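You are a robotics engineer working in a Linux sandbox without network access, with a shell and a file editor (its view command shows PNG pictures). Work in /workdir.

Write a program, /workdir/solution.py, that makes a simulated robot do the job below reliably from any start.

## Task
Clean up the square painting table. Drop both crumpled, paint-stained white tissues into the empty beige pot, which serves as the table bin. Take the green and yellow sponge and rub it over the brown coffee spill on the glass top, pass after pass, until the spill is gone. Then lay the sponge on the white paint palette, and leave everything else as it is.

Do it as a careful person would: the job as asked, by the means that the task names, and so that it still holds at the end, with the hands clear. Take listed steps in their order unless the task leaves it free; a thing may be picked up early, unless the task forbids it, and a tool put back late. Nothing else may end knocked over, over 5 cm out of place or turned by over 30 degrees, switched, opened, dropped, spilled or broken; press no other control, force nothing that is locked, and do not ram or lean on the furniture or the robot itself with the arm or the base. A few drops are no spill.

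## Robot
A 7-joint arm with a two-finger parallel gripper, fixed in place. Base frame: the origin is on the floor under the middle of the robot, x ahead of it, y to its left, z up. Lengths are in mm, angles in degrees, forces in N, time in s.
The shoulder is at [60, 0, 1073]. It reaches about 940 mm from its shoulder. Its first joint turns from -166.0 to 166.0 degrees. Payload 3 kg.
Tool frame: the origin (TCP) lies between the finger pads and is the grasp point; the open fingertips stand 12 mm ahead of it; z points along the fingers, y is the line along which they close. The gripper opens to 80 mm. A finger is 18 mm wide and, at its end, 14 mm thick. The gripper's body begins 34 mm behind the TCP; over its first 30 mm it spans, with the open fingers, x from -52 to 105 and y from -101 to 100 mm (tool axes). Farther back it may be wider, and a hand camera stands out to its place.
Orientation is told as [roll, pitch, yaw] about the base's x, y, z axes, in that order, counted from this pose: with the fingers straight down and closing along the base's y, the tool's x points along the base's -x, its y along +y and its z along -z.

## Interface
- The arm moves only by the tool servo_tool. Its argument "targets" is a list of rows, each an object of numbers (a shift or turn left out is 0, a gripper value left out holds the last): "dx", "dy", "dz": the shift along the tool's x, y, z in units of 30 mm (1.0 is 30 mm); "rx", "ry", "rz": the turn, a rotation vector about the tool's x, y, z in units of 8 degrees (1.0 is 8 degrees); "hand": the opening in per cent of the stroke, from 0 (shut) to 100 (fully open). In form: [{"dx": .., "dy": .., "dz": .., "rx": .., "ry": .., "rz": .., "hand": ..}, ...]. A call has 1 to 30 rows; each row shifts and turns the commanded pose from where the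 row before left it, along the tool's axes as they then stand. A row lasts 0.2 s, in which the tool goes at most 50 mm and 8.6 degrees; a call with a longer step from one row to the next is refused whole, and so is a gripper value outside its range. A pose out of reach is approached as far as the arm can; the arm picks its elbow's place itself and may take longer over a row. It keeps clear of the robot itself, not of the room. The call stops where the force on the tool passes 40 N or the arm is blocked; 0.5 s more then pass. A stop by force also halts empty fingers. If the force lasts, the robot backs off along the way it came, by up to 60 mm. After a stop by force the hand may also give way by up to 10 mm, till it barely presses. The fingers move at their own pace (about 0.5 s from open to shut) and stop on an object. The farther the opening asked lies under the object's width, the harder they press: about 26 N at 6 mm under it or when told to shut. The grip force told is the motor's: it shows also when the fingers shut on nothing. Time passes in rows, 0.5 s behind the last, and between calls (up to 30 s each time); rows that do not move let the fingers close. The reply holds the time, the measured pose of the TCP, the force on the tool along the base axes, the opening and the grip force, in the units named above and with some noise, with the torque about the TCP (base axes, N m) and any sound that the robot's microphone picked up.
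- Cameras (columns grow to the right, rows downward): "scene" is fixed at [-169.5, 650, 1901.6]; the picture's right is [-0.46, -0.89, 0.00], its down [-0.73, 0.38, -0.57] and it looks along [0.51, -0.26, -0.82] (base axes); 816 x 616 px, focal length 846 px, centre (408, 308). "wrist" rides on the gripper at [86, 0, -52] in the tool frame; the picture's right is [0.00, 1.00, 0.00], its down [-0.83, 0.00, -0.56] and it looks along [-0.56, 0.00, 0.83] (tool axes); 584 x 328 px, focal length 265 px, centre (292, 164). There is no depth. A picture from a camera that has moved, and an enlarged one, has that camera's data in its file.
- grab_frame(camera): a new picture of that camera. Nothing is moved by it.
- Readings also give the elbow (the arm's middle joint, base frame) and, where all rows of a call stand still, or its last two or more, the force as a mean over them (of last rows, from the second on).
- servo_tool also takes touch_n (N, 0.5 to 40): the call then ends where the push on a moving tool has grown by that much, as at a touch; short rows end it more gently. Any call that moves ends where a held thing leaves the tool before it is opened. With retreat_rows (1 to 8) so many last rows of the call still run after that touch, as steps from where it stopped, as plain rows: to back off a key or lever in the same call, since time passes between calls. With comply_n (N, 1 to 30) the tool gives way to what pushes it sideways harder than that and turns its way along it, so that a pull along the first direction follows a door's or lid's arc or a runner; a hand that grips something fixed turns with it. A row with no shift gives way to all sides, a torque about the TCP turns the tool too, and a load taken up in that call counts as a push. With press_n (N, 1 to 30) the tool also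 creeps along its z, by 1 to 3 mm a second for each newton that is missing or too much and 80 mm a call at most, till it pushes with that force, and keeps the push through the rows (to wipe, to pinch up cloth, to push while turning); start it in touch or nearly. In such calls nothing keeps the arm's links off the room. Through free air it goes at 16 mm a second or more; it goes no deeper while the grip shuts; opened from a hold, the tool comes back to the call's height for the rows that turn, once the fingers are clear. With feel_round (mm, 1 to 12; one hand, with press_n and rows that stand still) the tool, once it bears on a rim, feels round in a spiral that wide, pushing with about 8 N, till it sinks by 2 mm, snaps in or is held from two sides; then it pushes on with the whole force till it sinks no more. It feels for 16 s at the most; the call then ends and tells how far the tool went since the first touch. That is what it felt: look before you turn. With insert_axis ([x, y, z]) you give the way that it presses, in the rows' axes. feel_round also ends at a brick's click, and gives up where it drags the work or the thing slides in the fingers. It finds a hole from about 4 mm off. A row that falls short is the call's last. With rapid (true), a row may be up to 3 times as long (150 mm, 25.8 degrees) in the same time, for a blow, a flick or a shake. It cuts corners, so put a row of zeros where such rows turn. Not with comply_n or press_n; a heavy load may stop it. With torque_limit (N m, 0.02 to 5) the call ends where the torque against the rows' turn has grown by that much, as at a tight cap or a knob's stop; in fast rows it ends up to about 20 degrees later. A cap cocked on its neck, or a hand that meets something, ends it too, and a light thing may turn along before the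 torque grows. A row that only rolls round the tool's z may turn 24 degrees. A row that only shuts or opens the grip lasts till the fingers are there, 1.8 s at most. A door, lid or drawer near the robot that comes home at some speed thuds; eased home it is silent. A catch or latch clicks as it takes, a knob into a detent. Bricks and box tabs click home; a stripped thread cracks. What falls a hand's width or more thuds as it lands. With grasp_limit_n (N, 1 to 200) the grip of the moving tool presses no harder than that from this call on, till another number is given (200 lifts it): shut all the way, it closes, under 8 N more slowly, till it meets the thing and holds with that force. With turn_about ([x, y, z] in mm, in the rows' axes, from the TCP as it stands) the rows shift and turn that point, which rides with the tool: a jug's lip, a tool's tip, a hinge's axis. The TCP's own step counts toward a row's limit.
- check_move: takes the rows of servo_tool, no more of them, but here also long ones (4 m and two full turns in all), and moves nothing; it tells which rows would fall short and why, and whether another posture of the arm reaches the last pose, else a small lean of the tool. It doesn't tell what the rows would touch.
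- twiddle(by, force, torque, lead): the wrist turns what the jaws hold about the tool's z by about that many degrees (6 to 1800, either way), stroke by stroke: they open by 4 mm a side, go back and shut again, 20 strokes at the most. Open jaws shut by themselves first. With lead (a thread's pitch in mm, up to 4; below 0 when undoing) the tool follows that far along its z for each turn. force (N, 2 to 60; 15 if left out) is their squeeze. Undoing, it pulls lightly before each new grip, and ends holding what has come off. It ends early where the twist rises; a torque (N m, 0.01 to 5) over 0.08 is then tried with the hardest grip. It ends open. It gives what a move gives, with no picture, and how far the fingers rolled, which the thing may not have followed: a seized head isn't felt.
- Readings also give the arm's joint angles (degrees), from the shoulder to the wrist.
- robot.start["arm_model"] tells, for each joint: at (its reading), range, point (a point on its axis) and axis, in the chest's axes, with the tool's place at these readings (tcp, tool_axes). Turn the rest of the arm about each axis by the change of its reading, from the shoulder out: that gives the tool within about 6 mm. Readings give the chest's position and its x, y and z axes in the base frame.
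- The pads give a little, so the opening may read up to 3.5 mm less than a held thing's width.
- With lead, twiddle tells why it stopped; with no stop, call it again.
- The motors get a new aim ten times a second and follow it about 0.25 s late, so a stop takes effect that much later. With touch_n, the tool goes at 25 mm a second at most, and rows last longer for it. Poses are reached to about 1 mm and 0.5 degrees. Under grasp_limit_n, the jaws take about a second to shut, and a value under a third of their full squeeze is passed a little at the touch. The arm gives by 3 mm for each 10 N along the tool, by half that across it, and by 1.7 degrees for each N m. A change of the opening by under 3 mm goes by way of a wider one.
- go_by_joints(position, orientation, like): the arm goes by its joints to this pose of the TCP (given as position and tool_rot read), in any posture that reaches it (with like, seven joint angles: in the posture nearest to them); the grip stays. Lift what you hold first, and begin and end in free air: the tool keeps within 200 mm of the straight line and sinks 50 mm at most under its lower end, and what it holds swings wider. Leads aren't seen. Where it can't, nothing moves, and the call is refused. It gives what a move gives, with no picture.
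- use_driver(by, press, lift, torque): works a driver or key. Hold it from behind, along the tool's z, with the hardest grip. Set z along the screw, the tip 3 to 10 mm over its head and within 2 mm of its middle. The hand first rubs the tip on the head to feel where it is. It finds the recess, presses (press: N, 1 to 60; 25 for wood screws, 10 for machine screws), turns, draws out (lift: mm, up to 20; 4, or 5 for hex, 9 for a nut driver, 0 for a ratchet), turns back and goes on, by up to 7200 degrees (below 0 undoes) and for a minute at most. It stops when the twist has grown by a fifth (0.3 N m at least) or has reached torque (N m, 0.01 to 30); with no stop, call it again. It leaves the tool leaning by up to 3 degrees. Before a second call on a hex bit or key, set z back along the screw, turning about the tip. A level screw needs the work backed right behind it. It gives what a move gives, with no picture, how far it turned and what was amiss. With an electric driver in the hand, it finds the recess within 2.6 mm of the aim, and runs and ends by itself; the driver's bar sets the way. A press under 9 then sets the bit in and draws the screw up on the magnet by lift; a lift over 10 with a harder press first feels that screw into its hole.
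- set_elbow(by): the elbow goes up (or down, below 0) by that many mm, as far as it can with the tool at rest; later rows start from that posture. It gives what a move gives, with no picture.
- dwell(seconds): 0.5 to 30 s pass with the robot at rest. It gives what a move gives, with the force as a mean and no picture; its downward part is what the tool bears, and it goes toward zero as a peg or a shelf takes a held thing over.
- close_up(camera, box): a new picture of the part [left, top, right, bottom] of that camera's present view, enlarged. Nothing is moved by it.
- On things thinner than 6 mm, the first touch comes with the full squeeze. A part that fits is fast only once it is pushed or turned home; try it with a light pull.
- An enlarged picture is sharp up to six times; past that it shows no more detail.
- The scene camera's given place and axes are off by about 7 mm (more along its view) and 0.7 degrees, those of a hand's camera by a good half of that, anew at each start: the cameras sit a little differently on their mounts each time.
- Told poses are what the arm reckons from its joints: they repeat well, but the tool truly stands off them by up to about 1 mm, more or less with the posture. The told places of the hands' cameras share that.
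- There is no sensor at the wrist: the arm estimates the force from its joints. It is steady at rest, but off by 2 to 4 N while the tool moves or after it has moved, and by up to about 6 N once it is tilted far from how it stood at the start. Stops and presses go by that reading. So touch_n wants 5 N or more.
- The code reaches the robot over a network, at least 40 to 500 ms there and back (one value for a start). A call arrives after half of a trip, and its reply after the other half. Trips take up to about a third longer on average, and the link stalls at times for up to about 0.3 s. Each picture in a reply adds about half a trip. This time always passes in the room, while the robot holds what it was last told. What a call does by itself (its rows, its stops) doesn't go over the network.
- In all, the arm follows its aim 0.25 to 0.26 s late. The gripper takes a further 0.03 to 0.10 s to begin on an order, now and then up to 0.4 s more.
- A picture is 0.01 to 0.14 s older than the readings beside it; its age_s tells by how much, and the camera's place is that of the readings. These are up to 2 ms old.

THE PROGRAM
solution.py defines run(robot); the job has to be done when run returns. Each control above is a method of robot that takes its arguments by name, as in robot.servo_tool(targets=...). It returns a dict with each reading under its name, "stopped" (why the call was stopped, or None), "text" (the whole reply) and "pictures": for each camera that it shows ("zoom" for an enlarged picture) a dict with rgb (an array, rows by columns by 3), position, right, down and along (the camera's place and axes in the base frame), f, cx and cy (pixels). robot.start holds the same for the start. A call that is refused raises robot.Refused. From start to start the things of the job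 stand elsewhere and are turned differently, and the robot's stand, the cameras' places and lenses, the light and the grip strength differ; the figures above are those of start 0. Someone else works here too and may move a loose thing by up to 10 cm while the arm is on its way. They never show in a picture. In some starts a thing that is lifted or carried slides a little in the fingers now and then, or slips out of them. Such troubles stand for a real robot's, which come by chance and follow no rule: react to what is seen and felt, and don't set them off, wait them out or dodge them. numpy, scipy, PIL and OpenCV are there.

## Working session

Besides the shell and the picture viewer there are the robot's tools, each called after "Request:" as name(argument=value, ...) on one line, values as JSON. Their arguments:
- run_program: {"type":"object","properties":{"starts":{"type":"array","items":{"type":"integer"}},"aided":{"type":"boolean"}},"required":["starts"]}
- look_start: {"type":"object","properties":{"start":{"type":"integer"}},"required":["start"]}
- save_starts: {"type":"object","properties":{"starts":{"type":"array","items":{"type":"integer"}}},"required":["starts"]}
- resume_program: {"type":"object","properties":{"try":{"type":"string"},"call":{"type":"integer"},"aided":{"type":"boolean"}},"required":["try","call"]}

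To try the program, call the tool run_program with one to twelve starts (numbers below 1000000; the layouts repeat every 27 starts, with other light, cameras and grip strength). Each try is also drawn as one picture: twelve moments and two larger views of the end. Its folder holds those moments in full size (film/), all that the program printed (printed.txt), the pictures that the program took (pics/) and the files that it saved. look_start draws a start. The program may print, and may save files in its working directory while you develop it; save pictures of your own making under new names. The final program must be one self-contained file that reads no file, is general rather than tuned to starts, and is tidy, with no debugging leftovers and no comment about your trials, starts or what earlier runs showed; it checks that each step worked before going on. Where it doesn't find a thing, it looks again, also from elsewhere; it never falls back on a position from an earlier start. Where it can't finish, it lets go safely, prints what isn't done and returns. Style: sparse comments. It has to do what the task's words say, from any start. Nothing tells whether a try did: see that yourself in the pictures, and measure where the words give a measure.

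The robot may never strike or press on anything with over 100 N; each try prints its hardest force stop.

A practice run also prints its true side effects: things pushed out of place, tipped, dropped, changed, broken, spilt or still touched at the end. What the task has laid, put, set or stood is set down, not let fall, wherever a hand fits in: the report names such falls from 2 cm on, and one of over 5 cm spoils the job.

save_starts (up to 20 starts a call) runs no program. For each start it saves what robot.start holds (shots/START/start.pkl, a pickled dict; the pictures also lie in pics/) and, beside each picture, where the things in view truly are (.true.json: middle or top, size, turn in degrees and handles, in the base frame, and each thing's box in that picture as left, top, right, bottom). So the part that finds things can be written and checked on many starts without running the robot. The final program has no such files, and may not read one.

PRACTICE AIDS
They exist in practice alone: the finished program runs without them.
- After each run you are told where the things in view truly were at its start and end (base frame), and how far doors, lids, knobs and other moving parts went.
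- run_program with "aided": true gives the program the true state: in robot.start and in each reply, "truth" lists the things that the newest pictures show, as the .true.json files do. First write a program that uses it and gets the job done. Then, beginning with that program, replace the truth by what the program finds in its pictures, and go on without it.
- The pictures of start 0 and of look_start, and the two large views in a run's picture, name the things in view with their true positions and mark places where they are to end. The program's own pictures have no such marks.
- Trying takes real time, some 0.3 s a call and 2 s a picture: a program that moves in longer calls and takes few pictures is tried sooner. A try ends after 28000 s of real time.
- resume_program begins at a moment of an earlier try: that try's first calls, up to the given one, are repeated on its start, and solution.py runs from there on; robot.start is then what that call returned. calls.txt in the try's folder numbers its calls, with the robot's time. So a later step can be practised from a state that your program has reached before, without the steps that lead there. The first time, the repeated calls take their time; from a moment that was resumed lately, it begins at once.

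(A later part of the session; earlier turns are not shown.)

```bash
cd /workdir; mkdir -p src; cat > src/a_base.py <<'E'
"""Clean the painting table: bin the tissues, wipe up the spill, lay the sponge on the palette.

Lengths are in mm and angles in degrees. A pose is [x, y, z, tilt_x, tilt_y, yaw]: the hand is
turned by yaw about the vertical, then leaned so that its fingers point toward (tilt_x, tilt_y).
"""
from dataclasses import dataclass
from itertools import combinations

import cv2
import numpy as np
from scipy import ndimage
from scipy.optimize import least_squares, minimize
from scipy.spatial.transform import Rotation

FINGERS_DOWN = np.diag([-1.0, 1.0, -1.0])
SHOULDER = np.array([60.0, 0.0, 1073.0])
LENS = np.array([86.0, 0.0, -52.0])
LENS_AXIS = np.array([-0.56, 0.0, 0.83])
STROKE = 80.0
USUAL_TABLE_HEIGHT = 750.0
SPONGE_SIZE = np.array([90.0, 60.0, 32.0])


class Unfinished(Exception):
    """A step that cannot be completed."""


def unit(degrees):
    a = np.radians(degrees)
    return np.stack([np.cos(a), np.sin(a)], -1)


def heading(v):
    return np.degrees(np.arctan2(v[..., 1], v[..., 0]))


def length(v):
    return np.linalg.norm(v, axis=-1)


def azimuth(point):
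    return heading(np.asarray(point)[..., :2] - SHOULDER[:2])


def axes(pose):
    """Tool axes, as columns in the base frame, of one pose or of many."""
    pose = np.asarray(pose, float)
    zero = np.zeros_like(pose[..., 0])
    lean = Rotation.from_rotvec(np.stack([pose[..., 4], -pose[..., 3], zero], -1), degrees=True)
    turn = Rotation.from_rotvec(np.stack([zero, zero, pose[..., 5]], -1), degrees=True)
    return (lean * turn).as_matrix() @ FINGERS_DOWN


def shifted(pose, by):
    pose = np.array(pose, float)
    pose[:len(by)] += by
    return pose


def at_height(pose, z):
    return shifted(pose, [0, 0, z - pose[2]])


def subdivide(path, step, turn):
    poses = [np.asarray(path[0], float)]
    for goal in path[1:]:
        change = goal - poses[-1]
        count = max(1, length(change[:3]) / step, length(change[3:]) / turn)
        poses.extend(np.linspace(poses[-1], goal, int(np.ceil(count)) + 1)[1:])
    return np.array(poses)


def rows_along(poses):
    frames = axes(poses)
    rows = []
    for i in range(len(poses) - 1):
        shift = frames[i].T @ (poses[i + 1, :3] - poses[i, :3]) / 30
        turn = Rotation.from_matrix(frames[i].T @ frames[i + 1]).as_rotvec(degrees=True) / 8
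        rows.append(dict(zip(("dx", "dy", "dz", "rx", "ry", "rz"), map(float, [*shift, *turn]))))
    return rows


def wrist_and_elbow(position, frame):
    """Where the wrist centre and the elbow stand, with the elbow up."""
    upper_arm, forearm = 326.6, 392.8
    along = frame[..., 2]
    hub = wrist = position - 207 * along
    for _ in range(3):
        out = wrist - SHOULDER
        span = np.clip(length(out), 150, 715)
        rise = np.arctan2(out[..., 2], length(out[..., :2]))
        rise = rise + np.arccos((upper_arm**2 + span**2 - forearm**2) / (2 * upper_arm * span))
        elbow = SHOULDER + upper_arm * np.concatenate(
            [np.cos(rise)[..., None] * unit(heading(out)), np.sin(rise)[..., None]], -1)
        side = hub - elbow
        side = side - (side * along).sum(-1, keepdims=True) * along
        wrist = hub - 88 * side / (length(side)[..., None] + 1e-6)
    return wrist, elbow


def overreach(poses):
    poses = np.asarray(poses, float)
    wrist, _ = wrist_and_elbow(poses[..., :3], axes(poses))
    return np.maximum(length(wrist - SHOULDER) - 704, 0)


class Arm:
    def __init__(self, robot):
        self.robot = robot
        self.pose = np.zeros(6)
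        self.note(robot.start)

    def note(self, reply, yaw=None):
        turn = Rotation.from_euler("xyz", reply["tool_rot"], degrees=True)
        along = turn.apply([0, 0, -1])
        tilt = np.degrees(np.arccos(np.clip(-along[2], -1, 1))) * unit(heading(along))
        lean = Rotation.from_rotvec([tilt[1], -tilt[0], 0], degrees=True)
        yaw = (lean.inv() * turn).as_rotvec(degrees=True)[2]
        joints = reply["joint angles"]
        near = azimuth(reply["position"]) - joints[6] - joints[4] * np.cos(np.radians(joints[5]))
        self.pose = np.array([*reply["position"], *tilt, near + (yaw - near + 180) % 360 - 180])
        self.gap = reply["finger_gap"]
        self.force = np.array(reply["contact_force"], float)
        self.stopped = reply["stopped"]
        self.reply = reply

    def run_rows(self, rows, **options):
        for i in range(0, len(rows), 30):
            self.note(self.robot.servo_tool(targets=rows[i:i + 30], **options))
            if self.stopped:
                return False
        return True

    def move(self, *path, step=35.0, turn=7.5, settle=0, **options):
        """Go through the poses; False if the move was stopped."""
        rows = rows_along(subdivide([self.pose, *path], step, turn))
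        return self.run_rows(rows + [{"dx": 0.0}] * settle, **options)

    def set_gap(self, gap, **options):
        hand = float(np.clip(100 * gap / STROKE, 0, 100))
        self.run_rows([{"hand": hand}, {"dx": 0.0}, {"dx": 0.0}], **options)
E
cat > src/b_view.py <<'E'


class Grid:
    """A square, level raster in the base frame: columns run along x, rows along y."""

    def __init__(self, centre, half, step):
        self.step = step
        self.size = int(round(2 * half / step)) + 1
        self.origin = np.asarray(centre, float)[:2] - half

    def place(self, cell):
        return self.origin + self.step * np.asarray(cell, float)

    def cell(self, place):
        return (np.asarray(place)[..., :2] - self.origin) / self.step

    def places(self):
        return self.place(np.dstack(np.meshgrid(*[np.arange(self.size)] * 2)))


class View:
    def __init__(self, picture, pose=None, gap=STROKE):
        self.rgb = np.ascontiguousarray(picture["rgb"], np.uint8)
        self.told_position = np.array(picture["position"], float)
        told = np.column_stack([picture[k] for k in ("right", "down", "along")])
        self.told_frame = Rotation.from_matrix(told).as_matrix()
        self.lens = np.array([[picture["f"], 0, picture["cx"] - 0.5],
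                              [0, picture["f"], picture["cy"] - 0.5], [0, 0, 1]])
        self.correct(np.zeros(6))
        self.usable = np.ones(self.rgb.shape[:2], np.uint8)
        if pose is not None:
            for side in (-1, 1):
                finger = [(x, side * (gap / 2 + y), z) for x in (-15, 15)
                          for y, z in ((-8, 18), (21, 18), (-8, -25), (36, -25))]
                self.hide(pose[:3] + np.array(finger) @ axes(pose).T)

    def correct(self, mount):
        """Apply a mounting error: a shift and a turn in the camera's own axes."""
        self.position = self.told_position + self.told_frame @ mount[:3]
        self.frame = self.told_frame @ Rotation.from_rotvec(mount[3:], degrees=True).as_matrix()

    def project(self, points):
        seen = (np.asarray(points) - self.position) @ self.frame @ self.lens.T
        return seen[..., :2] / np.maximum(seen[..., 2:], 1.0)

    def rays(self, pixels):
        rays = np.c_[pixels, np.ones(len(pixels))] @ np.linalg.inv(self.lens).T @ self.frame.T
        return rays / length(rays)[:, None]

    def outline(self, points):
        mask = np.zeros(self.rgb.shape[:2], np.uint8)
        pixels = np.clip(self.project(points), -5000, 5000).round().astype(np.int32)
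        return cv2.fillConvexPoly(mask, cv2.convexHull(pixels), 1)

    def hide(self, points):
        self.usable[self.outline(points) > 0] = 0

    def flatten(self, image, grid, z):
        """The image as it lies on the level plane at height z."""
        plane = np.array([[grid.step, 0, grid.origin[0]], [0, grid.step, grid.origin[1]], [0, 0, z]])
        plane[:, 2] -= self.position
        return cv2.warpPerspective(image, self.lens @ self.frame.T @ plane, (grid.size, grid.size),
                                   flags=cv2.INTER_LINEAR | cv2.WARP_INVERSE_MAP)

    def sample(self, image, points):
        pixels = self.project(points)
        return ndimage.map_coordinates(image, [pixels[..., 1], pixels[..., 0]], order=1, output=float)


def disc(radius):
    size = 2 * int(round(radius)) + 1
    return cv2.getStructuringElement(cv2.MORPH_ELLIPSE, (size, size))


def blur(image, sigma):
    return cv2.GaussianBlur(np.asarray(image, np.float32), (0, 0), sigma)


def outlines(mask):
    found, _ = cv2.findContours(mask.astype(np.uint8), cv2.RETR_EXTERNAL, cv2.CHAIN_APPROX_NONE)
    return sorted(found, key=cv2.contourArea, reverse=True)


def greenness(rgb):
    r, g, b = np.moveaxis(blur(rgb, 0.7), -1, 0)
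    return ((g > 1.18 * r + 3) & (g > 1.08 * b)).astype(np.float32)


def work_area(scene):
    """The middle of the table top round the sponge in the scene picture, or None."""
    grid = Grid(SHOULDER, 1000, 3.0)
    green = scene.flatten(greenness(scene.rgb), grid, USUAL_TABLE_HEIGHT + SPONGE_SIZE[2]) > 0.5
    best, misfit = None, 45.0
    for outline in outlines(cv2.morphologyEx(green.astype(np.uint8), cv2.MORPH_OPEN, disc(3))):
        middle, sides, _ = cv2.minAreaRect(outline)
        error = length(np.sort(sides)[::-1] * grid.step - SPONGE_SIZE[:2])
        if error < misfit:
            best, misfit = grid.place(middle), error
    if best is None:
        return None
    flat = blur(scene.flatten(scene.rgb, grid, USUAL_TABLE_HEIGHT), 4)
    places = grid.places()
    near = length(places - best) < 380
    top = near & (flat[..., 0] > 0.4 * np.percentile(flat[near][:, 0], 95))
    top &= flat[..., 0] > 1.3 * flat[..., 2]
    return places[top].mean(0) if top.any() else best
E
cat > dev/t1.py <<'E'
exec(open('src/a_base.py').read()+open('src/b_view.py').read())
import pickle,json
o=[]
for i in range(40):
    s=pickle.load(open(f'shots/{i}/start.pkl','rb'))
    t=json.load(open(f'shots/{i}/pics/000_scene.true.json'))['things']
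    pal=[x for x in t if x['name']=='used palette'][0]
    a=np.radians(pal['yaw']+90);R=np.array([[np.cos(a),np.sin(a)],[-np.sin(a),np.cos(a)]])
    f=lambda p:(R@(np.array(p[:2])-pal['centre'][:2])+[475,467]).round().astype(int).tolist()
    w=work_area(View(s['pictures']['scene']));o.append(None if w is None else f(w))
print(o)
E
python3 dev/t1.py
```

```text
[[501, 372], [487, 367], [482, 372], [484, 393], [525, 358], [504, 363], [508, 364], [505, 361], [493, 367], [484, 351], [486, 384], [502, 367], [494, 363], [501, 382], [505, 380], [517, 366], [508, 354], [488, 364], [510, 362], [514, 351], [493, 363], [517, 348], [489, 370], [502, 366], [493, 373], [496, 361], [514, 373], [498, 368], [494, 378], [504, 318], [495, 363], [469, 351], [493, 366], [499, 349], [478, 373], [493, 368], [504, 350], [495, 374], [505, 373], [509, 381]]
```

```bash
cd /workdir; cat >> src/b_view.py <<'E'


def camera_pose(eye, target, yaw):
    """A reachable pose with the hand camera at or near eye and the target in its view."""
    eye, top = np.array(eye, float), -unit(yaw)
    for _ in range(80):
        off_plumb = np.degrees(np.arctan2((target[:2] - eye[:2]) @ top, eye[2] - target[2]))
        pose = np.array([0, 0, 0, *np.clip(28 + off_plumb, 0, 42) * top, yaw])
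        pose[:3] = eye - axes(pose) @ LENS
        if not overreach(pose):
            break
        eye[:2] -= 10 * unit(azimuth(eye))
    return pose
E
cat src/a_base.py src/b_view.py > solution.py; cat >> solution.py <<'E'
import pickle
def run(robot):
    arm=Arm(robot); out=[]
    c=np.r_[work_area(View(robot.start['pictures']['scene'])),750]
    def shot(c,r,l,h,spin,aim=0):
        a=azimuth(c); eye=c+np.r_[r*unit(a)+l*unit(a+90),h]
        p=camera_pose(eye,c+np.r_[aim*unit(a),0],a+spin)
        arm.move(p,settle=2)
        z=robot.grab_frame(camera='wrist')
        if np.abs(arm.pose-p).max()>3: print('off',len(out),p.round(),arm.pose.round(),arm.reply['joint angles'])
        out.append((arm.pose,z['pictures']['wrist'],z['truth'],arm.reply['joint angles']))
    for v in ((-100,0,380,0,40),(40,-130,380,90,40),(-30,0,400,170,0),(60,110,400,170,60),(190,50,380,170,170),(190,-90,380,170,170)): shot(c,*v)
    ts=[np.array(x['centre']) for x in robot.start['truth'] if 'tissue' in x['name']]
    t=max(ts,key=lambda t:length(t[:2]));t[2]=750
    for v in ((0,-130,325,170),(90,0,325,170),(0,130,325,170),(-110,0,325,170),(0,0,325,170)): shot(t,*v)
    pickle.dump(out,open('views.pkl','wb'))
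E
```

```text
(no output)
```

Request:
run_program(starts=[0,2,9,14,15,16,19,7], aided=true)

```text
start 0: the program ran to its end; ended at 26 s after 22 calls; force stops 0; side effects: none; picture: runs/005_start0/film.png
truly, at the start (base frame, mm): crumpled tissue middle [523.0, 503.0, 762.0]; brush pot middle [674.0, 504.0, 800.0], turned -150.0 degrees; crumpled tissue middle [533.0, 461.0, 763.0]; sponge middle [385.0, 350.0, 766.0]; used palette middle [425.0, 567.0, 754.0], turned -90.0 degrees; lentil doughnut middle [286.0, 390.0, 767.0]
truly, at the end (base frame, mm): crumpled tissue middle [523.0, 503.0, 762.0]; brush pot middle [674.0, 504.0, 800.0], turned -150.0 degrees; crumpled tissue middle [533.0, 461.0, 763.0]; sponge middle [385.0, 350.0, 766.0]; used palette middle [425.0, 567.0, 754.0], turned -90.0 degrees; ribbed glass middle [570.0, 522.0, 821.0], turned -90.0 degrees; striped paper straw middle [605.0, 655.0, 852.0], turned -90.0 degrees; flared glass middle [590.0, 653.0, 824.0], turned -90.0 degrees; bottom tape on the garden painting middle [565.0, 367.0, 751.0], turned -92.0 degrees; magenta pencil middle [283.0, 490.0, 780.0], turned 97.0 degrees; left tape on the garden painting middle [653.0, 412.0, 750.0], turned 0.0 degrees; lentil doughnut middle [284.0, 441.0, 766.0]; top tape on the unfinished painting middle [323.0, 571.0, 751.0], turned -90.0 degrees; lentil doughnut middle [286.0, 390.0, 767.0]; garden painting middle [647.0, 357.0, 750.0], turned -90.0 degrees; pen cap middle [403.0, 667.0, 755.0], turned -168.0 degrees

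start 2: the program ran to its end; ended at 30 s after 22 calls; force stops 0; side effects: none; picture: runs/005_start2/film.png
truly, at the start (base frame, mm): crumpled tissue middle [726.0, -84.0, 762.0]; brush pot middle [853.0, -241.0, 800.0], turned -132.0 degrees; crumpled tissue middle [703.0, -122.0, 763.0]; sponge middle [520.0, -95.0, 766.0]; used palette middle [701.0, 30.0, 754.0], turned -135.0 degrees
truly, at the end (base frame, mm): crumpled tissue middle [726.0, -84.0, 762.0]; brush pot middle [853.0, -241.0, 800.0], turned -132.0 degrees; crumpled tissue middle [703.0, -122.0, 763.0]; sponge middle [520.0, -95.0, 766.0]; used palette middle [701.0, 30.0, 754.0], turned -135.0 degrees; ribbed glass middle [772.0, -105.0, 821.0], turned -135.0 degrees; striped paper straw middle [891.0, -35.0, 852.0], turned -135.0 degrees; flared glass middle [879.0, -26.0, 824.0], turned -135.0 degrees; bottom tape on the garden painting middle [659.0, -211.0, 751.0], turned -137.0 degrees; magenta pencil middle [547.0, 76.0, 780.0], turned 52.0 degrees; lentil doughnut middle [513.0, 40.0, 766.0]; top tape on the unfinished painting middle [632.0, 105.0, 751.0], turned -135.0 degrees; left tape on the garden painting middle [753.0, -241.0, 750.0], turned -45.0 degrees; lentil doughnut middle [478.0, 3.0, 767.0]; pen cap middle [757.0, 116.0, 755.0], turned 147.0 degrees; fineliner pen middle [803.0, 92.0, 755.0], turned 146.0 degrees

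start 9: the program ran to its end; ended at 27 s after 22 calls; force stops 0; side effects: none; picture: runs/005_start9/film.png
truly, at the start (base frame, mm): crumpled tissue middle [700.0, 401.0, 762.0]; brush pot middle [779.0, 385.0, 800.0], turned 178.0 degrees; crumpled tissue middle [583.0, 361.0, 763.0]; sponge middle [435.0, 250.0, 766.0]; used palette middle [475.0, 467.0, 754.0], turned -90.0 degrees; lentil doughnut middle [336.0, 290.0, 767.0]
truly, at the end (base frame, mm): crumpled tissue middle [700.0, 401.0, 762.0]; brush pot middle [779.0, 385.0, 800.0], turned 178.0 degrees; crumpled tissue middle [583.0, 361.0, 763.0]; sponge middle [435.0, 250.0, 766.0]; used palette middle [475.0, 467.0, 754.0], turned -90.0 degrees; ribbed glass middle [620.0, 422.0, 821.0], turned -90.0 degrees; striped paper straw middle [655.0, 555.0, 852.0], turned -90.0 degrees; flared glass middle [640.0, 553.0, 824.0], turned -90.0 degrees; left tape on the garden painting middle [703.0, 312.0, 750.0], turned 0.0 degrees; bottom tape on the garden painting middle [615.0, 267.0, 751.0], turned -92.0 degrees; garden painting middle [697.0, 257.0, 750.0], turned -90.0 degrees; right tape on the garden painting middle [696.0, 203.0, 750.0], turned 0.0 degrees; top tape on the garden painting middle [778.0, 241.0, 751.0], turned -91.0 degrees; left tape on the yellow painting middle [845.0, 312.0, 750.0], turned 0.0 degrees; pink test scrap middle [870.0, 385.0, 750.0], turned -89.0 degrees; size two fine brush middle [817.0, 527.0, 752.0], turned 138.0 degrees

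start 14: the program ran to its end; ended at 32 s after 22 calls; force stops 0; side effects: none; picture: runs/005_start14/film.png
truly, at the start (base frame, mm): crumpled tissue middle [711.0, 512.0, 762.0]; brush pot middle [740.0, 425.0, 800.0], turned -90.0 degrees; crumpled tissue middle [583.0, 411.0, 763.0]; sponge middle [452.0, 305.0, 766.0]; used palette middle [475.0, 517.0, 754.0], turned -90.0 degrees; magenta pencil middle [333.0, 440.0, 780.0], turned 97.0 degrees; chutney cup middle [287.0, 369.0, 771.0], turned -90.0 degrees; lentil doughnut middle [334.0, 391.0, 766.0]; right tape on the unfinished painting middle [286.0, 464.0, 750.0], turned 0.0 degrees; steel bowl middle [317.0, 365.0, 766.0], turned -90.0 degrees; lentil doughnut middle [336.0, 340.0, 767.0]; unfinished bouquet painting middle [291.0, 519.0, 750.0], turned -90.0 degrees; bottom tape on the unfinished painting middle [208.0, 525.0, 751.0], turned -90.0 degrees; cream paper scrap middle [231.0, 345.0, 750.0], turned -81.0 degrees; top tape on the unfinished painting middle [373.0, 521.0, 751.0], turned -90.0 degrees; left tape on the unfinished painting middle [297.0, 575.0, 750.0], turned 0.0 degrees
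truly, at the end (base frame, mm): crumpled tissue middle [711.0, 512.0, 762.0]; brush pot middle [740.0, 425.0, 800.0], turned -90.0 degrees; crumpled tissue middle [583.0, 411.0, 763.0]; sponge middle [452.0, 305.0, 766.0]; used palette middle [475.0, 517.0, 754.0], turned -90.0 degrees; striped paper straw middle [655.0, 605.0, 852.0], turned -90.0 degrees; ribbed glass middle [620.0, 472.0, 821.0], turned -90.0 degrees; flared glass middle [640.0, 603.0, 824.0], turned -90.0 degrees; left tape on the garden painting middle [703.0, 362.0, 750.0], turned 0.0 degrees; size two fine brush middle [818.0, 577.0, 752.0], turned 138.0 degrees; size zero fine brush middle [819.0, 584.0, 752.0], turned 138.0 degrees; bottom tape on the garden painting middle [615.0, 317.0, 751.0], turned -92.0 degrees; garden painting middle [697.0, 307.0, 750.0], turned -90.0 degrees; class card middle [658.0, 675.0, 750.0], turned -89.0 degrees; pencil middle [807.0, 628.0, 753.0], turned 131.0 degrees; fineliner pen middle [503.0, 633.0, 755.0], turned -169.0 degrees

start 15: the program ran to its end; ended at 36 s after 22 calls; force stops 0; side effects: none; picture: runs/005_start15/film.png
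truly, at the start (base frame, mm): crumpled tissue middle [573.0, 503.0, 762.0]; brush pot middle [800.0, 468.0, 800.0], turned -5.0 degrees; crumpled tissue middle [583.0, 461.0, 763.0]; sponge middle [435.0, 350.0, 766.0]; used palette middle [475.0, 567.0, 754.0], turned -90.0 degrees; chutney cup middle [286.0, 419.0, 771.0], turned -90.0 degrees; cream paper scrap middle [231.0, 395.0, 750.0], turned -81.0 degrees; lentil doughnut middle [336.0, 390.0, 767.0]; steel bowl middle [317.0, 415.0, 766.0], turned -90.0 degrees; magenta pencil middle [333.0, 490.0, 780.0], turned 97.0 degrees; lentil doughnut middle [334.0, 441.0, 766.0]; right tape on the unfinished painting middle [286.0, 514.0, 750.0], turned 0.0 degrees; bottom tape on the unfinished painting middle [207.0, 575.0, 751.0], turned -90.0 degrees; unfinished bouquet painting middle [290.0, 569.0, 750.0], turned -90.0 degrees
truly, at the end (base frame, mm): crumpled tissue middle [573.0, 503.0, 762.0]; brush pot middle [800.0, 468.0, 800.0], turned -5.0 degrees; crumpled tissue middle [583.0, 461.0, 763.0]; sponge middle [435.0, 350.0, 766.0]; used palette middle [475.0, 567.0, 754.0], turned -90.0 degrees; ribbed glass middle [620.0, 522.0, 821.0], turned -90.0 degrees; striped paper straw middle [655.0, 655.0, 852.0], turned -90.0 degrees; flared glass middle [640.0, 653.0, 824.0], turned -90.0 degrees; bottom tape on the garden painting middle [615.0, 367.0, 751.0], turned -92.0 degrees; magenta pencil middle [333.0, 490.0, 780.0], turned 97.0 degrees; lentil doughnut middle [334.0, 441.0, 766.0]; left tape on the garden painting middle [703.0, 412.0, 750.0], turned 0.0 degrees; top tape on the unfinished painting middle [373.0, 571.0, 751.0], turned -90.0 degrees; lentil doughnut middle [336.0, 390.0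, 767.0]; pen cap middle [453.0, 667.0, 755.0], turned -168.0 degrees; garden painting middle [697.0, 357.0, 750.0], turned -90.0 degrees

start 16: the program ran to its end; ended at 37 s after 22 calls; force stops 0; side effects: none; picture: runs/005_start16/film.png
truly, at the start (base frame, mm): crumpled tissue middle [692.0, 428.0, 762.0]; brush pot middle [773.0, 421.0, 800.0], turned 93.0 degrees; crumpled tissue middle [583.0, 411.0, 763.0]; sponge middle [435.0, 300.0, 766.0]; used palette middle [475.0, 517.0, 754.0], turned -90.0 degrees; magenta pencil middle [333.0, 440.0, 780.0], turned 97.0 degrees; lentil doughnut middle [334.0, 391.0, 766.0]; chutney cup middle [286.0, 369.0, 771.0], turned -90.0 degrees; lentil doughnut middle [336.0, 340.0, 767.0]; steel bowl middle [317.0, 365.0, 766.0], turned -90.0 degrees; right tape on the unfinished painting middle [286.0, 464.0, 750.0], turned 0.0 degrees; top tape on the unfinished painting middle [373.0, 521.0, 751.0], turned -90.0 degrees; unfinished bouquet painting middle [290.0, 519.0, 750.0], turned -90.0 degrees; cream paper scrap middle [231.0, 345.0, 750.0], turned -81.0 degrees; left tape on the unfinished painting middle [297.0, 575.0, 750.0], turned 0.0 degrees; bottom tape on the unfinished painting middle [207.0, 525.0, 751.0], turned -90.0 degrees
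truly, at the end (base frame, mm): crumpled tissue middle [692.0, 428.0, 762.0]; brush pot middle [773.0, 421.0, 800.0], turned 93.0 degrees; crumpled tissue middle [583.0, 411.0, 763.0]; sponge middle [435.0, 300.0, 766.0]; used palette middle [475.0, 517.0, 754.0], turned -90.0 degrees; ribbed glass middle [620.0, 472.0, 821.0], turned -90.0 degrees; striped paper straw middle [655.0, 605.0, 852.0], turned -90.0 degrees; left tape on the garden painting middle [703.0, 362.0, 750.0], turned 0.0 degrees; bottom tape on the garden painting middle [615.0, 317.0, 751.0], turned -92.0 degrees; flared glass middle [640.0, 603.0, 824.0], turned -90.0 degrees; garden painting middle [697.0, 307.0, 750.0], turned -90.0 degrees; right tape on the garden painting middle [696.0, 253.0, 750.0], turned 0.0 degrees; top tape on the garden painting middle [778.0, 291.0, 751.0], turned -91.0 degrees; left tape on the yellow painting middle [845.0, 362.0, 750.0], turned 0.0 degrees; yellow painting middle [842.0, 308.0, 750.0], turned -90.0 degrees; pink test scrap middle [870.0, 435.0, 750.0], turned -89.0 degrees

start 19: the program ran to its end; ended at 31 s after 22 calls; force stops 0; side effects: none; picture: runs/005_start19/film.png
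truly, at the start (base frame, mm): crumpled tissue middle [453.0, -573.0, 762.0]; brush pot middle [425.0, -740.0, 800.0], turned 180.0 degrees; crumpled tissue middle [411.0, -583.0, 763.0]; sponge middle [281.0, -439.0, 766.0]; used palette middle [517.0, -475.0, 754.0], turned -180.0 degrees; chutney cup middle [369.0, -286.0, 771.0], turned 180.0 degrees; cream paper scrap middle [345.0, -231.0, 750.0], turned -171.0 degrees; bottom tape on the unfinished painting middle [525.0, -207.0, 751.0], turned 180.0 degrees; magenta pencil middle [440.0, -333.0, 780.0], turned 7.0 degrees; right tape on the unfinished painting middle [464.0, -286.0, 750.0], turned -90.0 degrees; steel bowl middle [365.0, -317.0, 766.0], turned 180.0 degrees; lentil doughnut middle [391.0, -334.0, 766.0]; lentil doughnut middle [340.0, -336.0, 767.0]; unfinished bouquet painting middle [519.0, -290.0, 750.0], turned 180.0 degrees
truly, at the end (base frame, mm): crumpled tissue middle [453.0, -573.0, 762.0]; brush pot middle [425.0, -740.0, 800.0], turned 180.0 degrees; crumpled tissue middle [411.0, -583.0, 763.0]; sponge middle [281.0, -439.0, 766.0]; used palette middle [517.0, -475.0, 754.0], turned -180.0 degrees; ribbed glass middle [472.0, -620.0, 821.0], turned -180.0 degrees; striped paper straw middle [605.0, -655.0, 852.0], turned -180.0 degrees; flared glass middle [603.0, -640.0, 824.0], turned 180.0 degrees; bottom tape on the garden painting middle [317.0, -615.0, 751.0], turned 178.0 degrees; magenta pencil middle [440.0, -333.0, 780.0], turned 7.0 degrees; top tape on the unfinished painting middle [521.0, -373.0, 751.0], turned 180.0 degrees; lentil doughnut middle [391.0, -334.0, 766.0]; left tape on the garden painting middle [362.0, -703.0, 750.0], turned -90.0 degrees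; lentil doughnut middle [340.0, -336.0, 767.0]; pen cap middle [617.0, -453.0, 755.0], turned 102.0 degrees; fineliner pen middle [633.0, -503.0, 755.0], turned 101.0 degrees

start 7: the program ran to its end; ended at 31 s after 22 calls; force stops 0; side effects: none; picture: runs/005_start7/film.png
truly, at the start (base frame, mm): crumpled tissue middle [573.0, 403.0, 762.0]; brush pot middle [728.0, 406.0, 800.0], turned 93.0 degrees; crumpled tissue middle [583.0, 361.0, 763.0]; sponge middle [445.0, 237.0, 766.0]; used palette middle [475.0, 467.0, 754.0], turned -90.0 degrees; magenta pencil middle [333.0, 390.0, 780.0], turned 97.0 degrees; chutney cup middle [286.0, 319.0, 771.0], turned -90.0 degrees; lentil doughnut middle [334.0, 341.0, 766.0]; steel bowl middle [317.0, 315.0, 766.0], turned -90.0 degrees; lentil doughnut middle [336.0, 290.0, 767.0]; right tape on the unfinished painting middle [286.0, 414.0, 750.0], turned 0.0 degrees; unfinished bouquet painting middle [290.0, 469.0, 750.0], turned -90.0 degrees; cream paper scrap middle [231.0, 295.0, 750.0], turned -81.0 degrees; top tape on the unfinished painting middle [373.0, 471.0, 751.0], turned -90.0 degrees; bottom tape on the unfinished painting middle [207.0, 475.0, 751.0], turned -90.0 degrees; left tape on the unfinished painting middle [297.0, 525.0, 750.0], turned 0.0 degrees
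truly, at the end (base frame, mm): crumpled tissue middle [573.0, 403.0, 762.0]; brush pot middle [728.0, 406.0, 800.0], turned 93.0 degrees; crumpled tissue middle [583.0, 361.0, 763.0]; sponge middle [445.0, 237.0, 766.0]; used palette middle [475.0, 467.0, 754.0], turned -90.0 degrees; ribbed glass middle [620.0, 422.0, 821.0], turned -90.0 degrees; striped paper straw middle [655.0, 555.0, 852.0], turned -90.0 degrees; flared glass middle [640.0, 553.0, 824.0], turned -90.0 degrees; bottom tape on the garden painting middle [615.0, 267.0, 751.0], turned -92.0 degrees; magenta pencil middle [333.0, 390.0, 780.0], turned 97.0 degrees; lentil doughnut middle [334.0, 341.0, 766.0]; top tape on the unfinished painting middle [373.0, 471.0, 751.0], turned -90.0 degrees; left tape on the garden painting middle [703.0, 312.0, 750.0], turned 0.0 degrees; lentil doughnut middle [336.0, 290.0, 767.0]; pen cap middle [453.0, 567.0, 755.0], turned -168.0 degrees; fineliner pen middle [503.0, 583.0, 755.0], turned -169.0 degrees
```

```bash
cd /workdir; cat >> src/b_view.py <<'E'


def calibrate(views):
    """The hand camera's mounting error and the table's height, from points seen in two views."""
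    sift, matcher = cv2.SIFT_create(), cv2.BFMatcher()
    features = [sift.detectAndCompute(np.ascontiguousarray(v.rgb[..., 2]), v.usable) for v in views]
    pairs = []
    for i, j in combinations(range(len(views)), 2):
        (spots_i, codes_i), (spots_j, codes_j) = features[i], features[j]
        if min(len(spots_i), len(spots_j)) < 2:
            continue
        matches = [a for a, b in matcher.knnMatch(codes_i, codes_j, k=2) if a.distance < 0.6 * b.distance]
        if matches:
            pixels = [[*spots_i[m.queryIdx].pt, *spots_j[m.trainIdx].pt] for m in matches]
            pairs.append((views[i], views[j], np.array(pixels) - 0.25))

    def cross_rays(mount):
        for view in views:
            view.correct(mount)
        misses, heights = [], []
        for one, other, pixels in pairs:
            a, b = one.rays(pixels[:, :2]), other.rays(pixels[:, 2:])
            normal, base = np.cross(a, b), other.position - one.position
            misses.append(normal @ base / length(normal))
            reach = (np.cross(base, b) * normal).sum(1) / length(normal)**2
            heights.append(one.position[2] + reach * a[:, 2])
        return np.concatenate(misses), np.concatenate(heights)

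    def errors(guess):
        misses, heights = cross_rays(guess[:6])
        return np.r_[misses[sound], 0.25 * (heights[level] - guess[6]), guess[:3] / 10, guess[3:6]]

    if sum(len(pair[2]) for pair in pairs) < 40:
        raise Unfinished("the hand camera shows too little of the table")
    guess = np.zeros(7)
    for tolerance, band in ((15, 0), (2, 5), (1.5, 3)):
        misses, heights = cross_rays(guess[:6])
        sound = np.abs(misses) < tolerance
        levels = np.linspace(*np.percentile(heights[sound], [3, 40]), 100)
        guess[6] = levels[np.exp(-((heights[sound] - levels[:, None]) / 2)**2).sum(1).argmax()]
        level = sound & (np.abs(heights - guess[6]) < band)
        guess = least_squares(errors, guess, loss="cauchy", f_scale=0.5).x
    cross_rays(guess[:6])
    return guess[:6], guess[6]
E
cat > dev/load.py <<'E'
import glob,pickle,json,time,os,sys
exec(''.join(open(f).read() for f in sorted(glob.glob('/workdir/src/*.py'))))
def sets(pat='runs/*/views.pkl'):
    for f in sorted(glob.glob(pat)):
        if '003_' in f: continue
        d=pickle.load(open(f,'rb'))
        truth={}
        for x in d:
            for t in x[2]: truth[(t['name'],tuple(t['centre']))]=t
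        yield f.split('/')[1],[View(x[1],x[0]) for x in d],list(truth.values()),d
def get(truth,n): return [t for t in truth if t['name']==n]
def sheet(ims,cols,name='dev/a.png',s=1):
    ims=[np.clip(i,0,255).astype(np.uint8) for i in ims];ims=[i if i.ndim==3 else np.dstack([i]*3) for i in ims]
    while len(ims)%cols: ims.append(ims[0]*0)
    im=np.vstack([np.hstack(ims[i:i+cols]) for i in range(0,len(ims),cols)])[...,::-1]
    cv2.imwrite(name,cv2.resize(im,None,fx=s,fy=s,interpolation=cv2.INTER_AREA if s<1 else cv2.INTER_CUBIC))
np.set_printoptions(suppress=True,linewidth=200,precision=2)
E
cat > dev/t2.py <<'E'
exec(open('dev/load.py').read())
for n,V,truth,d in sets():
    t=time.time();m,z=calibrate(V[:6]);t=time.time()-t;m2,z2=calibrate(V)
    print(n,m,round(z,1),'|',m2,round(z2,1),round(t,1))
    if n.endswith('14'): sheet([v.rgb*(.5+.5*v.usable[...,None]) for v in V],3);print(np.array([x[3] for x in d]).round())
E
python3 dev/t2.py
```

```text
005_start0 [-3.03  0.43 -5.61  0.15 -0.09  0.11] 751.0 | [-3.16  0.39 -5.4   0.15 -0.08  0.12] 750.9 0.9
005_start14 [ 0.79 -2.32  2.38  0.25  0.31 -0.43] 750.2 | [ 0.91 -1.86  1.68  0.29  0.29 -0.4 ] 750.7 0.8
[[  51.   13.   -8.  100.    2.   74.   -2.]
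 [  45.   20.   -4.   93.   -9.   67.  -89.]
 [  42.  -10.    1.  143.  -19.   15. -153.]
 [  46.    6.    9.  122.  -28.   25. -137.]
 [  42.   27.    9.   93.  -18.   36. -153.]
 [  28.   27.   11.   92.  -11.   39. -170.]
 [  24.   35.    7.   88.   -8.   34. -174.]
 [  35.   52.    8.   55.  -11.   58. -164.]
 [  49.   37.   -1.   88.  -23.   27. -142.]
 [  55.   23.  -22.  119.  -40.   -3. -130.]
 [  34.   34.    6.   92.  -18.   28. -156.]]
005_start15 [ 3.03 -0.07 10.57  0.03 -0.36 -0.08] 752.6 | [ 2.88 -0.99 12.99 -0.01 -0.36 -0.05] 750.4 1.0
005_start16 [ 3.19 -3.   -2.14 -0.45  0.37 -0.04] 751.1 | [ 3.17 -2.83 -2.16 -0.43  0.38 -0.03] 750.9 1.1
005_start19 [-0.38 -3.1   4.78 -0.11  0.26  0.04] 751.1 | [-0.61 -3.64  6.12 -0.14  0.3   0.04] 750.1 0.9
005_start2 [-0.68 -1.98 -0.31 -0.15  0.32 -0.62] 751.1 | [-0.98 -1.78 -0.33 -0.13  0.36 -0.64] 751.1 0.8
005_start7 [-1.09 -0.76 -5.19  0.3   0.08 -0.22] 751.0 | [-1.03 -0.08 -4.58  0.4   0.08 -0.31] 750.9 0.8
005_start9 [-0.54 -5.64  2.2   0.16 -0.14  0.07] 749.7 | [-0.57 -5.41  1.39  0.16 -0.13  0.07] 750.4 0.8
```

View /workdir/dev/a.png

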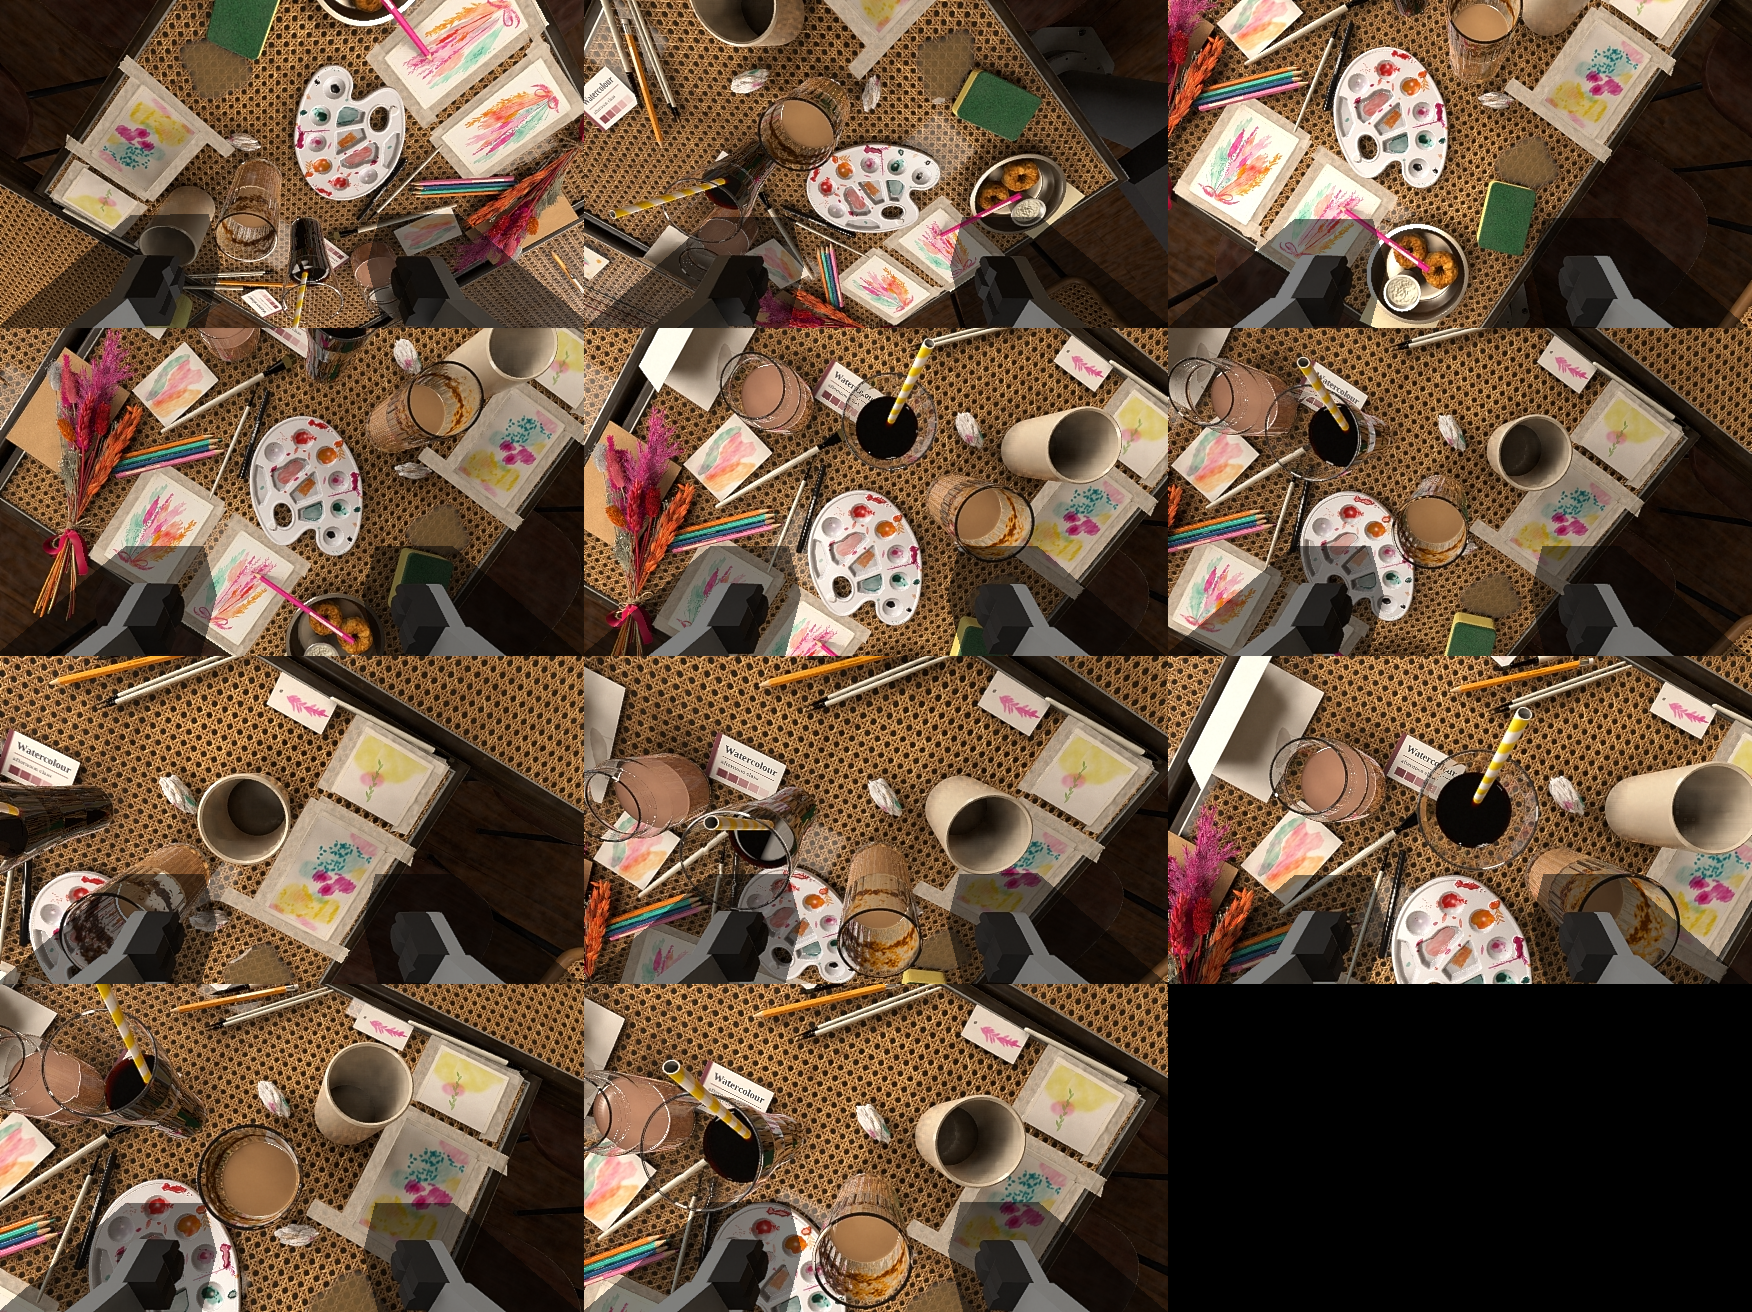

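```bash
cd /workdir; cat > dev/t3.py <<'E'
exec(open('dev/load.py').read())
def ridges(v):
    g=np.log(v.rgb.astype(np.float32).mean(2)+15)
    return np.tanh((blur(g,.8)-blur(g,2.5))/0.12)*v.usable
ims=[]
for n,V,truth,d in sets():
    V=V[:6];m,z=calibrate(V);t=time.time()
    c=np.mean([v.position for v in V],0)
    G=Grid(c,420,1.5);R=[ridges(v) for v in V]
    best={s:np.zeros((G.size,G.size,3),np.float32) for s in (1,-1)}
    rr=np.hypot(*np.mgrid[-30:31,-30:31])*G.step
    for h in range(88,158,3):
        S=sum(v.flatten(r,G,z+h) for v,r in zip(V,R));N=sum(v.flatten(v.usable,G,z+h).astype(np.float32) for v in V)
        M=S/(N+1)
        for r in np.arange(31,42,1.5):
            K=np.maximum(0,1-abs(rr-r)/1.5).astype(np.float32);K/=K.sum()
            C=cv2.filter2D(M,-1,K)
            for s in (1,-1):
                b=best[s];k=s*C>b[...,0];b[k,0]=s*C[k];b[k,1:]=(h,r)
    print(n,round(time.time()-t,1),[(t['centre'][:2]) for k in('brush pot','ribbed glass','flared glass') for t in get(truth,k)])
    for s in (1,-1):
        b=best[s];S=b[...,0].copy();o=[]
        for _ in range(6):
            j,i=np.unravel_index(S.argmax(),S.shape);o.append(f"{G.place([i,j]).round()} {b[j,i]}");cv2.circle(S,(i,j),30,0,-1)
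        print('  ',s,*o)
E
python3 dev/t3.py | sed 's/  */ /g'
```

```text
005_start0 3.1 [[674.0, 504.0], [570.0, 522.0], [590.0, 653.0]]
 1 [675. 506.] [ 0.59 97. 38.5 ] [590. 654.] [ 0.46 97. 34. ] [570. 524.] [ 0.41 142. 32.5 ] [606. 587.] [ 0.25 106. 32.5 ] [548. 792.] [ 0.24 94. 35.5 ] [393. 482.] [ 0.24 112. 32.5 ]
 -1 [548. 792.] [ 0.41 94. 32.5 ] [572. 522.] [ 0.41 139. 35.5 ] [674. 506.] [ 0.33 100. 34. ] [591. 654.] [ 0.24 94. 31. ] [308. 414.] [ 0.21 124. 37. ] [456. 933.] [ 0.21 88. 40. ]
005_start14 3.1 [[740.0, 425.0], [620.0, 472.0], [640.0, 603.0]]
 1 [741. 426.] [ 0.51 100. 37. ] [640. 603.] [ 0.44 97. 34. ] [621. 471.] [ 0.41 139. 32.5 ] [598. 741.] [ 0.29 94. 35.5 ] [708. 489.] [ 0.25 100. 34. ] [738. 541.] [ 0.25 100. 31. ]
 -1 [621. 471.] [ 0.43 139. 35.5 ] [598. 741.] [ 0.42 94. 32.5 ] [741. 426.] [ 0.36 100. 34. ] [640. 603.] [ 0.24 94. 31. ] [376. 381.] [ 0.21 157. 41.5 ] [328. 369.] [ 0.19 91. 35.5 ]
005_start15 3.0 [[800.0, 468.0], [620.0, 522.0], [640.0, 653.0]]
 1 [800. 470.] [ 0.44 100. 37. ] [620. 522.] [ 0.41 139. 32.5 ] [640. 654.] [ 0.4 94. 34. ] [598. 792.] [ 0.25 94. 35.5 ] [713. 531.] [ 0.25 103. 31. ] [694. 599.] [ 0.24 139. 31. ]
 -1 [598. 792.] [ 0.44 94. 32.5 ] [620. 522.] [ 0.38 139. 35.5 ] [800. 468.] [ 0.3 100. 34. ] [521. 920.] [ 0.21 88. 34. ] [641. 654.] [ 0.2 88. 31. ] [380. 425.] [ 0.18 154. 40. ]
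005_start16 2.9 [[773.0, 421.0], [620.0, 472.0], [640.0, 603.0]]
 1 [774. 422.] [ 0.54 100. 37. ] [621. 471.] [ 0.35 139. 32.5 ] [640. 603.] [ 0.34 94. 34. ] [720. 470.] [ 0.24 100. 35.5 ] [738. 531.] [ 0.24 103. 31. ] [468. 483.] [ 0.22 115. 31. ]
 -1 [598. 741.] [ 0.4 94. 32.5] [621. 471.] [ 0.39 139. 35.5 ] [774. 420.] [ 0.32 100. 34. ] [519. 854.] [ 0.21 91. 32.5 ] [640. 603.] [ 0.2 88. 31. ] [723. 854.] [ 0.19 88. 35.5 ]
005_start19 2.8 [[425.0, -740.0], [472.0, -620.0], [603.0, -640.0]]
 1 [ 426. -741.] [ 0.59 97. 38.5 ] [ 603. -640.] [ 0.41 97. 34. ] [ 471. -619.] [ 0.36 142. 32.5 ] [ 739. -598.] [ 0.24 97. 35.5 ] [ 417. -454.] [ 0.24 97. 34. ] [ 487. -708.] [ 0.24 100. 32.5 ]
 -1 [ 739. -598.] [ 0.4 97. 32.5] [ 424. -739.] [ 0.37 100. 34. ] [ 471. -621.] [ 0.32 139. 35.5 ] [ 604. -640.] [ 0.22 88. 31. ] [ 370. -373.] [ 0.21 151. 41.5 ] [ 366. -328.] [ 0.2 91. 37. ]
005_start2 2.9 [[853.0, -241.0], [772.0, -105.0], [879.0, -26.0]]
 1 [ 856. -237.] [ 0.48 100. 37. ] [ 773. -102.] [ 0.46 142. 32.5 ] [880. -23.] [ 0.46 97. 34. ] [949. 105.] [ 0.34 94. 35.5 ] [ 854. -107.] [ 0.25 91. 31. ] [1118. 94.] [ 0.25 94. 31. ]
 -1 [949. 105.] [ 0.42 94. 32.5 ] [ 773. -102.] [ 0.42 142. 35.5 ] [ 856. -239.] [ 0.3 100. 34. ] [881. -23.] [ 0.26 94. 31. ] [527. 12.] [ 0.24 157. 40. ] [1118. 100.] [ 0.19 88. 31. ]
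005_start7 2.8 [[728.0, 406.0], [620.0, 422.0], [640.0, 553.0]]
 1 [729. 408.] [ 0.63 97. 38.5 ] [621. 423.] [ 0.45 139. 32.5 ] [641. 555.] [ 0.4 94. 34. ] [599. 692.] [ 0.3 94. 35.5] [714. 483.] [ 0.25 121. 32.5 ] [752. 698.] [ 0.25 88. 31. ]
 -1 [599. 692.] [ 0.41 94. 32.5 ] [621. 422.] [ 0.41 139. 35.5 ] [729. 407.] [ 0.38 100. 34. ] [641. 555.] [ 0.27 94. 31. ] [372. 327.] [ 0.23 157. 41.5 ] [528. 812.] [ 0.22 94. 31. ]
005_start9 2.8 [[779.0, 385.0], [620.0, 422.0], [640.0, 553.0]]
 1 [779. 384.] [ 0.5 100. 37. ] [622. 420.] [ 0.43 139. 32.5 ] [641. 550.] [ 0.39 97. 34. ] [599. 690.] [ 0.34 94. 35.5 ] [461. 432.] [ 0.25 112. 31. ] [490. 376.] [ 0.25 109. 32.5 ]
 -1 [599. 690.] [ 0.41 94. 32.5 ] [622. 420.] [ 0.39 139. 35.5 ] [779. 384.] [ 0.36 100. 34. ] [641. 552.] [ 0.24 94. 31. ] [370. 321.] [ 0.23 157. 41.5 ] [523. 801.] [ 0.22 100. 32.5 ]
```

```bash
cd /workdir; cat > dev/t4.py <<'E'
exec(open('dev/load.py').read())
def ridges(v):
    g=np.log(v.rgb.astype(np.float32).mean(2)+15)
    return np.tanh((blur(g,.8)-blur(g,2.5))/0.2)*v.usable
U=unit(np.arange(0,360,2.))
np.set_printoptions(precision=1)
for n,V,truth,d in sets():
    m,z=calibrate(V);R=[ridges(v) for v in V];print(n,m,round(z,1))
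    for name,s,h,r in (('brush pot',1,99.5,38),('ribbed glass',-1,141,35.3)):
        c=np.array(get(truth,name)[0]['centre'][:2])
        ring=lambda q:np.c_[q[:2]+q[3]*U,np.full(len(U),750+q[2])]
        q0=np.r_[c,h,r]
        q=minimize(lambda q:-s*sum(v.sample(I,ring(q)).mean() for v,I in zip(V,R)),q0,method='Nelder-Mead',options=dict(initial_simplex=q0+np.vstack([np.zeros(4),1.5*np.eye(4)]))).x
        o=[]
        for v,I in zip(V,R):
            if v.sample(v.usable,ring(q)).mean()<.8:o.append('-');continue
            e=minimize(lambda e:-s*v.sample(I,ring(q+np.r_[e,0,0])).mean(),[0,0],method='Nelder-Mead',options=dict(initial_simplex=[[0,0],[1,0],[0,1]])).x
            o.append(str(e+q[:2]-c))
        print('   ',name[:5],q-np.r_[c,0,0],*o)
E
python3 dev/t4.py | sed 's/  */ /g'
```

```text
005_start0 [-3.2 0.4 -5.4 0.1 -0.1 0.1] 750.9
 brush [ 0.5 2.3 100.7 37.9] - - - - [0.7 2.6] [0.1 2.3] - - - - -
 ribbe [ 0.4 0.6 141.6 35.5] [0.6 0.1] [0.4 0.4] - [0.4 0.8] [0.1 1.3] [0.6 1.3] [0. 0.5] [0.2 1.5] [0.9 0.5] - [0.2 0.4]
005_start14 [ 0.9 -1.9 1.7 0.3 0.3 -0.4] 750.7
 brush [ 0.2 0.6 100.9 37.6] - - - - [0.4 1. ] [0.2 0.9] [0. 0.5] [0.1 0.7] [0.6 0.2] [0.4 0.2] [0.3 0.5]
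 ribbe [ 0.5 -1.3 141.3 35.4] [ 1.3 -1.7] [ 0.3 -1. ] - [ 0.3 -1.3] - [ 1. -1.3] - [-0.1 -1.1] - [ 0.6 -1.9] [ 0.6 -0.2]
005_start15 [ 2.9 -1. 13. -0. -0.4 -0.1] 750.4
 brush [ 0.7 1.1 99.9 37.8] - - - - [0.9 0.9] [0.6 1.2] - - - - -
 ribbe [ 0.4 0.1 141. 35.5] [ 0.3 -0.5] [ 0.4 -0. ] - [0.2 0.5] - [ 0.8 -0.3] [0.1 0.2] [ 0.5 -0. ] - - [-0. 0.3]
005_start16 [ 3.2 -2.8 -2.2 -0.4 0.4 -0. ] 750.9
 brush [ 0.3 0.3 101.3 37.7] - - - - [0.3 0.2] [0.3 0.5] [0.4 0.2] [0.4 0.2] [ 0.3 -0. ] - [0.3 0.5]
 ribbe [ 0.6 -0.8 141.2 35.6] [ 0.8 -1.2] [ 0.5 -1. ] - [ 0.7 -1.1] [ 0.4 -1.2] [ 1.2 -0.8] - - [ 0.7 -0.3] [ 0.4 -0.7] -
005_start19 [-0.6 -3.6 6.1 -0.1 0.3 0. ] 750.1
 brush [ 0.5 -0. 99.8 37.7] - [0.5 0.2] - - [ 0.6 -0.2] [0.9 0.2] - - - - -
 ribbe [ -1. 0.1 140.9 35.4] [-2. 0.] [-1.1 -0.1] - [-0.6 0.3] [-1. -0.2] [-0.7 -0.9] [-0.8 0.2] [-1.6 0. ] [-0.8 -0.3] - [-0.7 -0.3]
005_start2 [-1. -1.8 -0.3 -0.1 0.4 -0.6] 751.1
 brush [ 2.8 3.5 101.7 37.7] - - - - [2.8 3.5] [2.9 3.5] - - - - -
 ribbe [ 1.1 2.4 142.3 35.4] [0.8 1.2] [1.4 2. ] - [1.1 2.8] [0.8 3.4] [1.7 2.2] [0.9 2.9] [0.8 2.5] [0.8 2.5] - [0.1 2.6]
005_start7 [-1. -0.1 -4.6 0.4 0.1 -0.3] 750.9
 brush [ 0.7 1.9 101. 37.8] - [0.3 1.7] - - [1. 2.] [0.7 1.9] - - - - -
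 ribbe [ 0.8 0.5 141.3 35.4] [ 1. -0.] [0.5 0.4] - [0.6 0.6] [1. 0.9] [1.6 0.4] [0.6 0.8] [0.6 0.3] [1.1 0.3] - [1.1 1.1]
005_start9 [-0.6 -5.4 1.4 0.2 -0.1 0.1] 750.4
 brush [ 0.7 -0.9 100.8 37.7] - - - - [ 0.9 -0.7] [ 0.1 -0.7] [ 0.8 -1. ] [ 0.8 -0.9] [ 1.2 -1.1] - [ 0.8 -0.8]
 ribbe [ 1.2 -2. 141.3 35.4] [ 2.5 -3. ] [ 0.8 -2. ] - [ 1.1 -2.4] [ 1.1 -1.8] [ 2.1 -2.2] - [ 1.2 -1.8] - [ 1.4 -3. ] -
```

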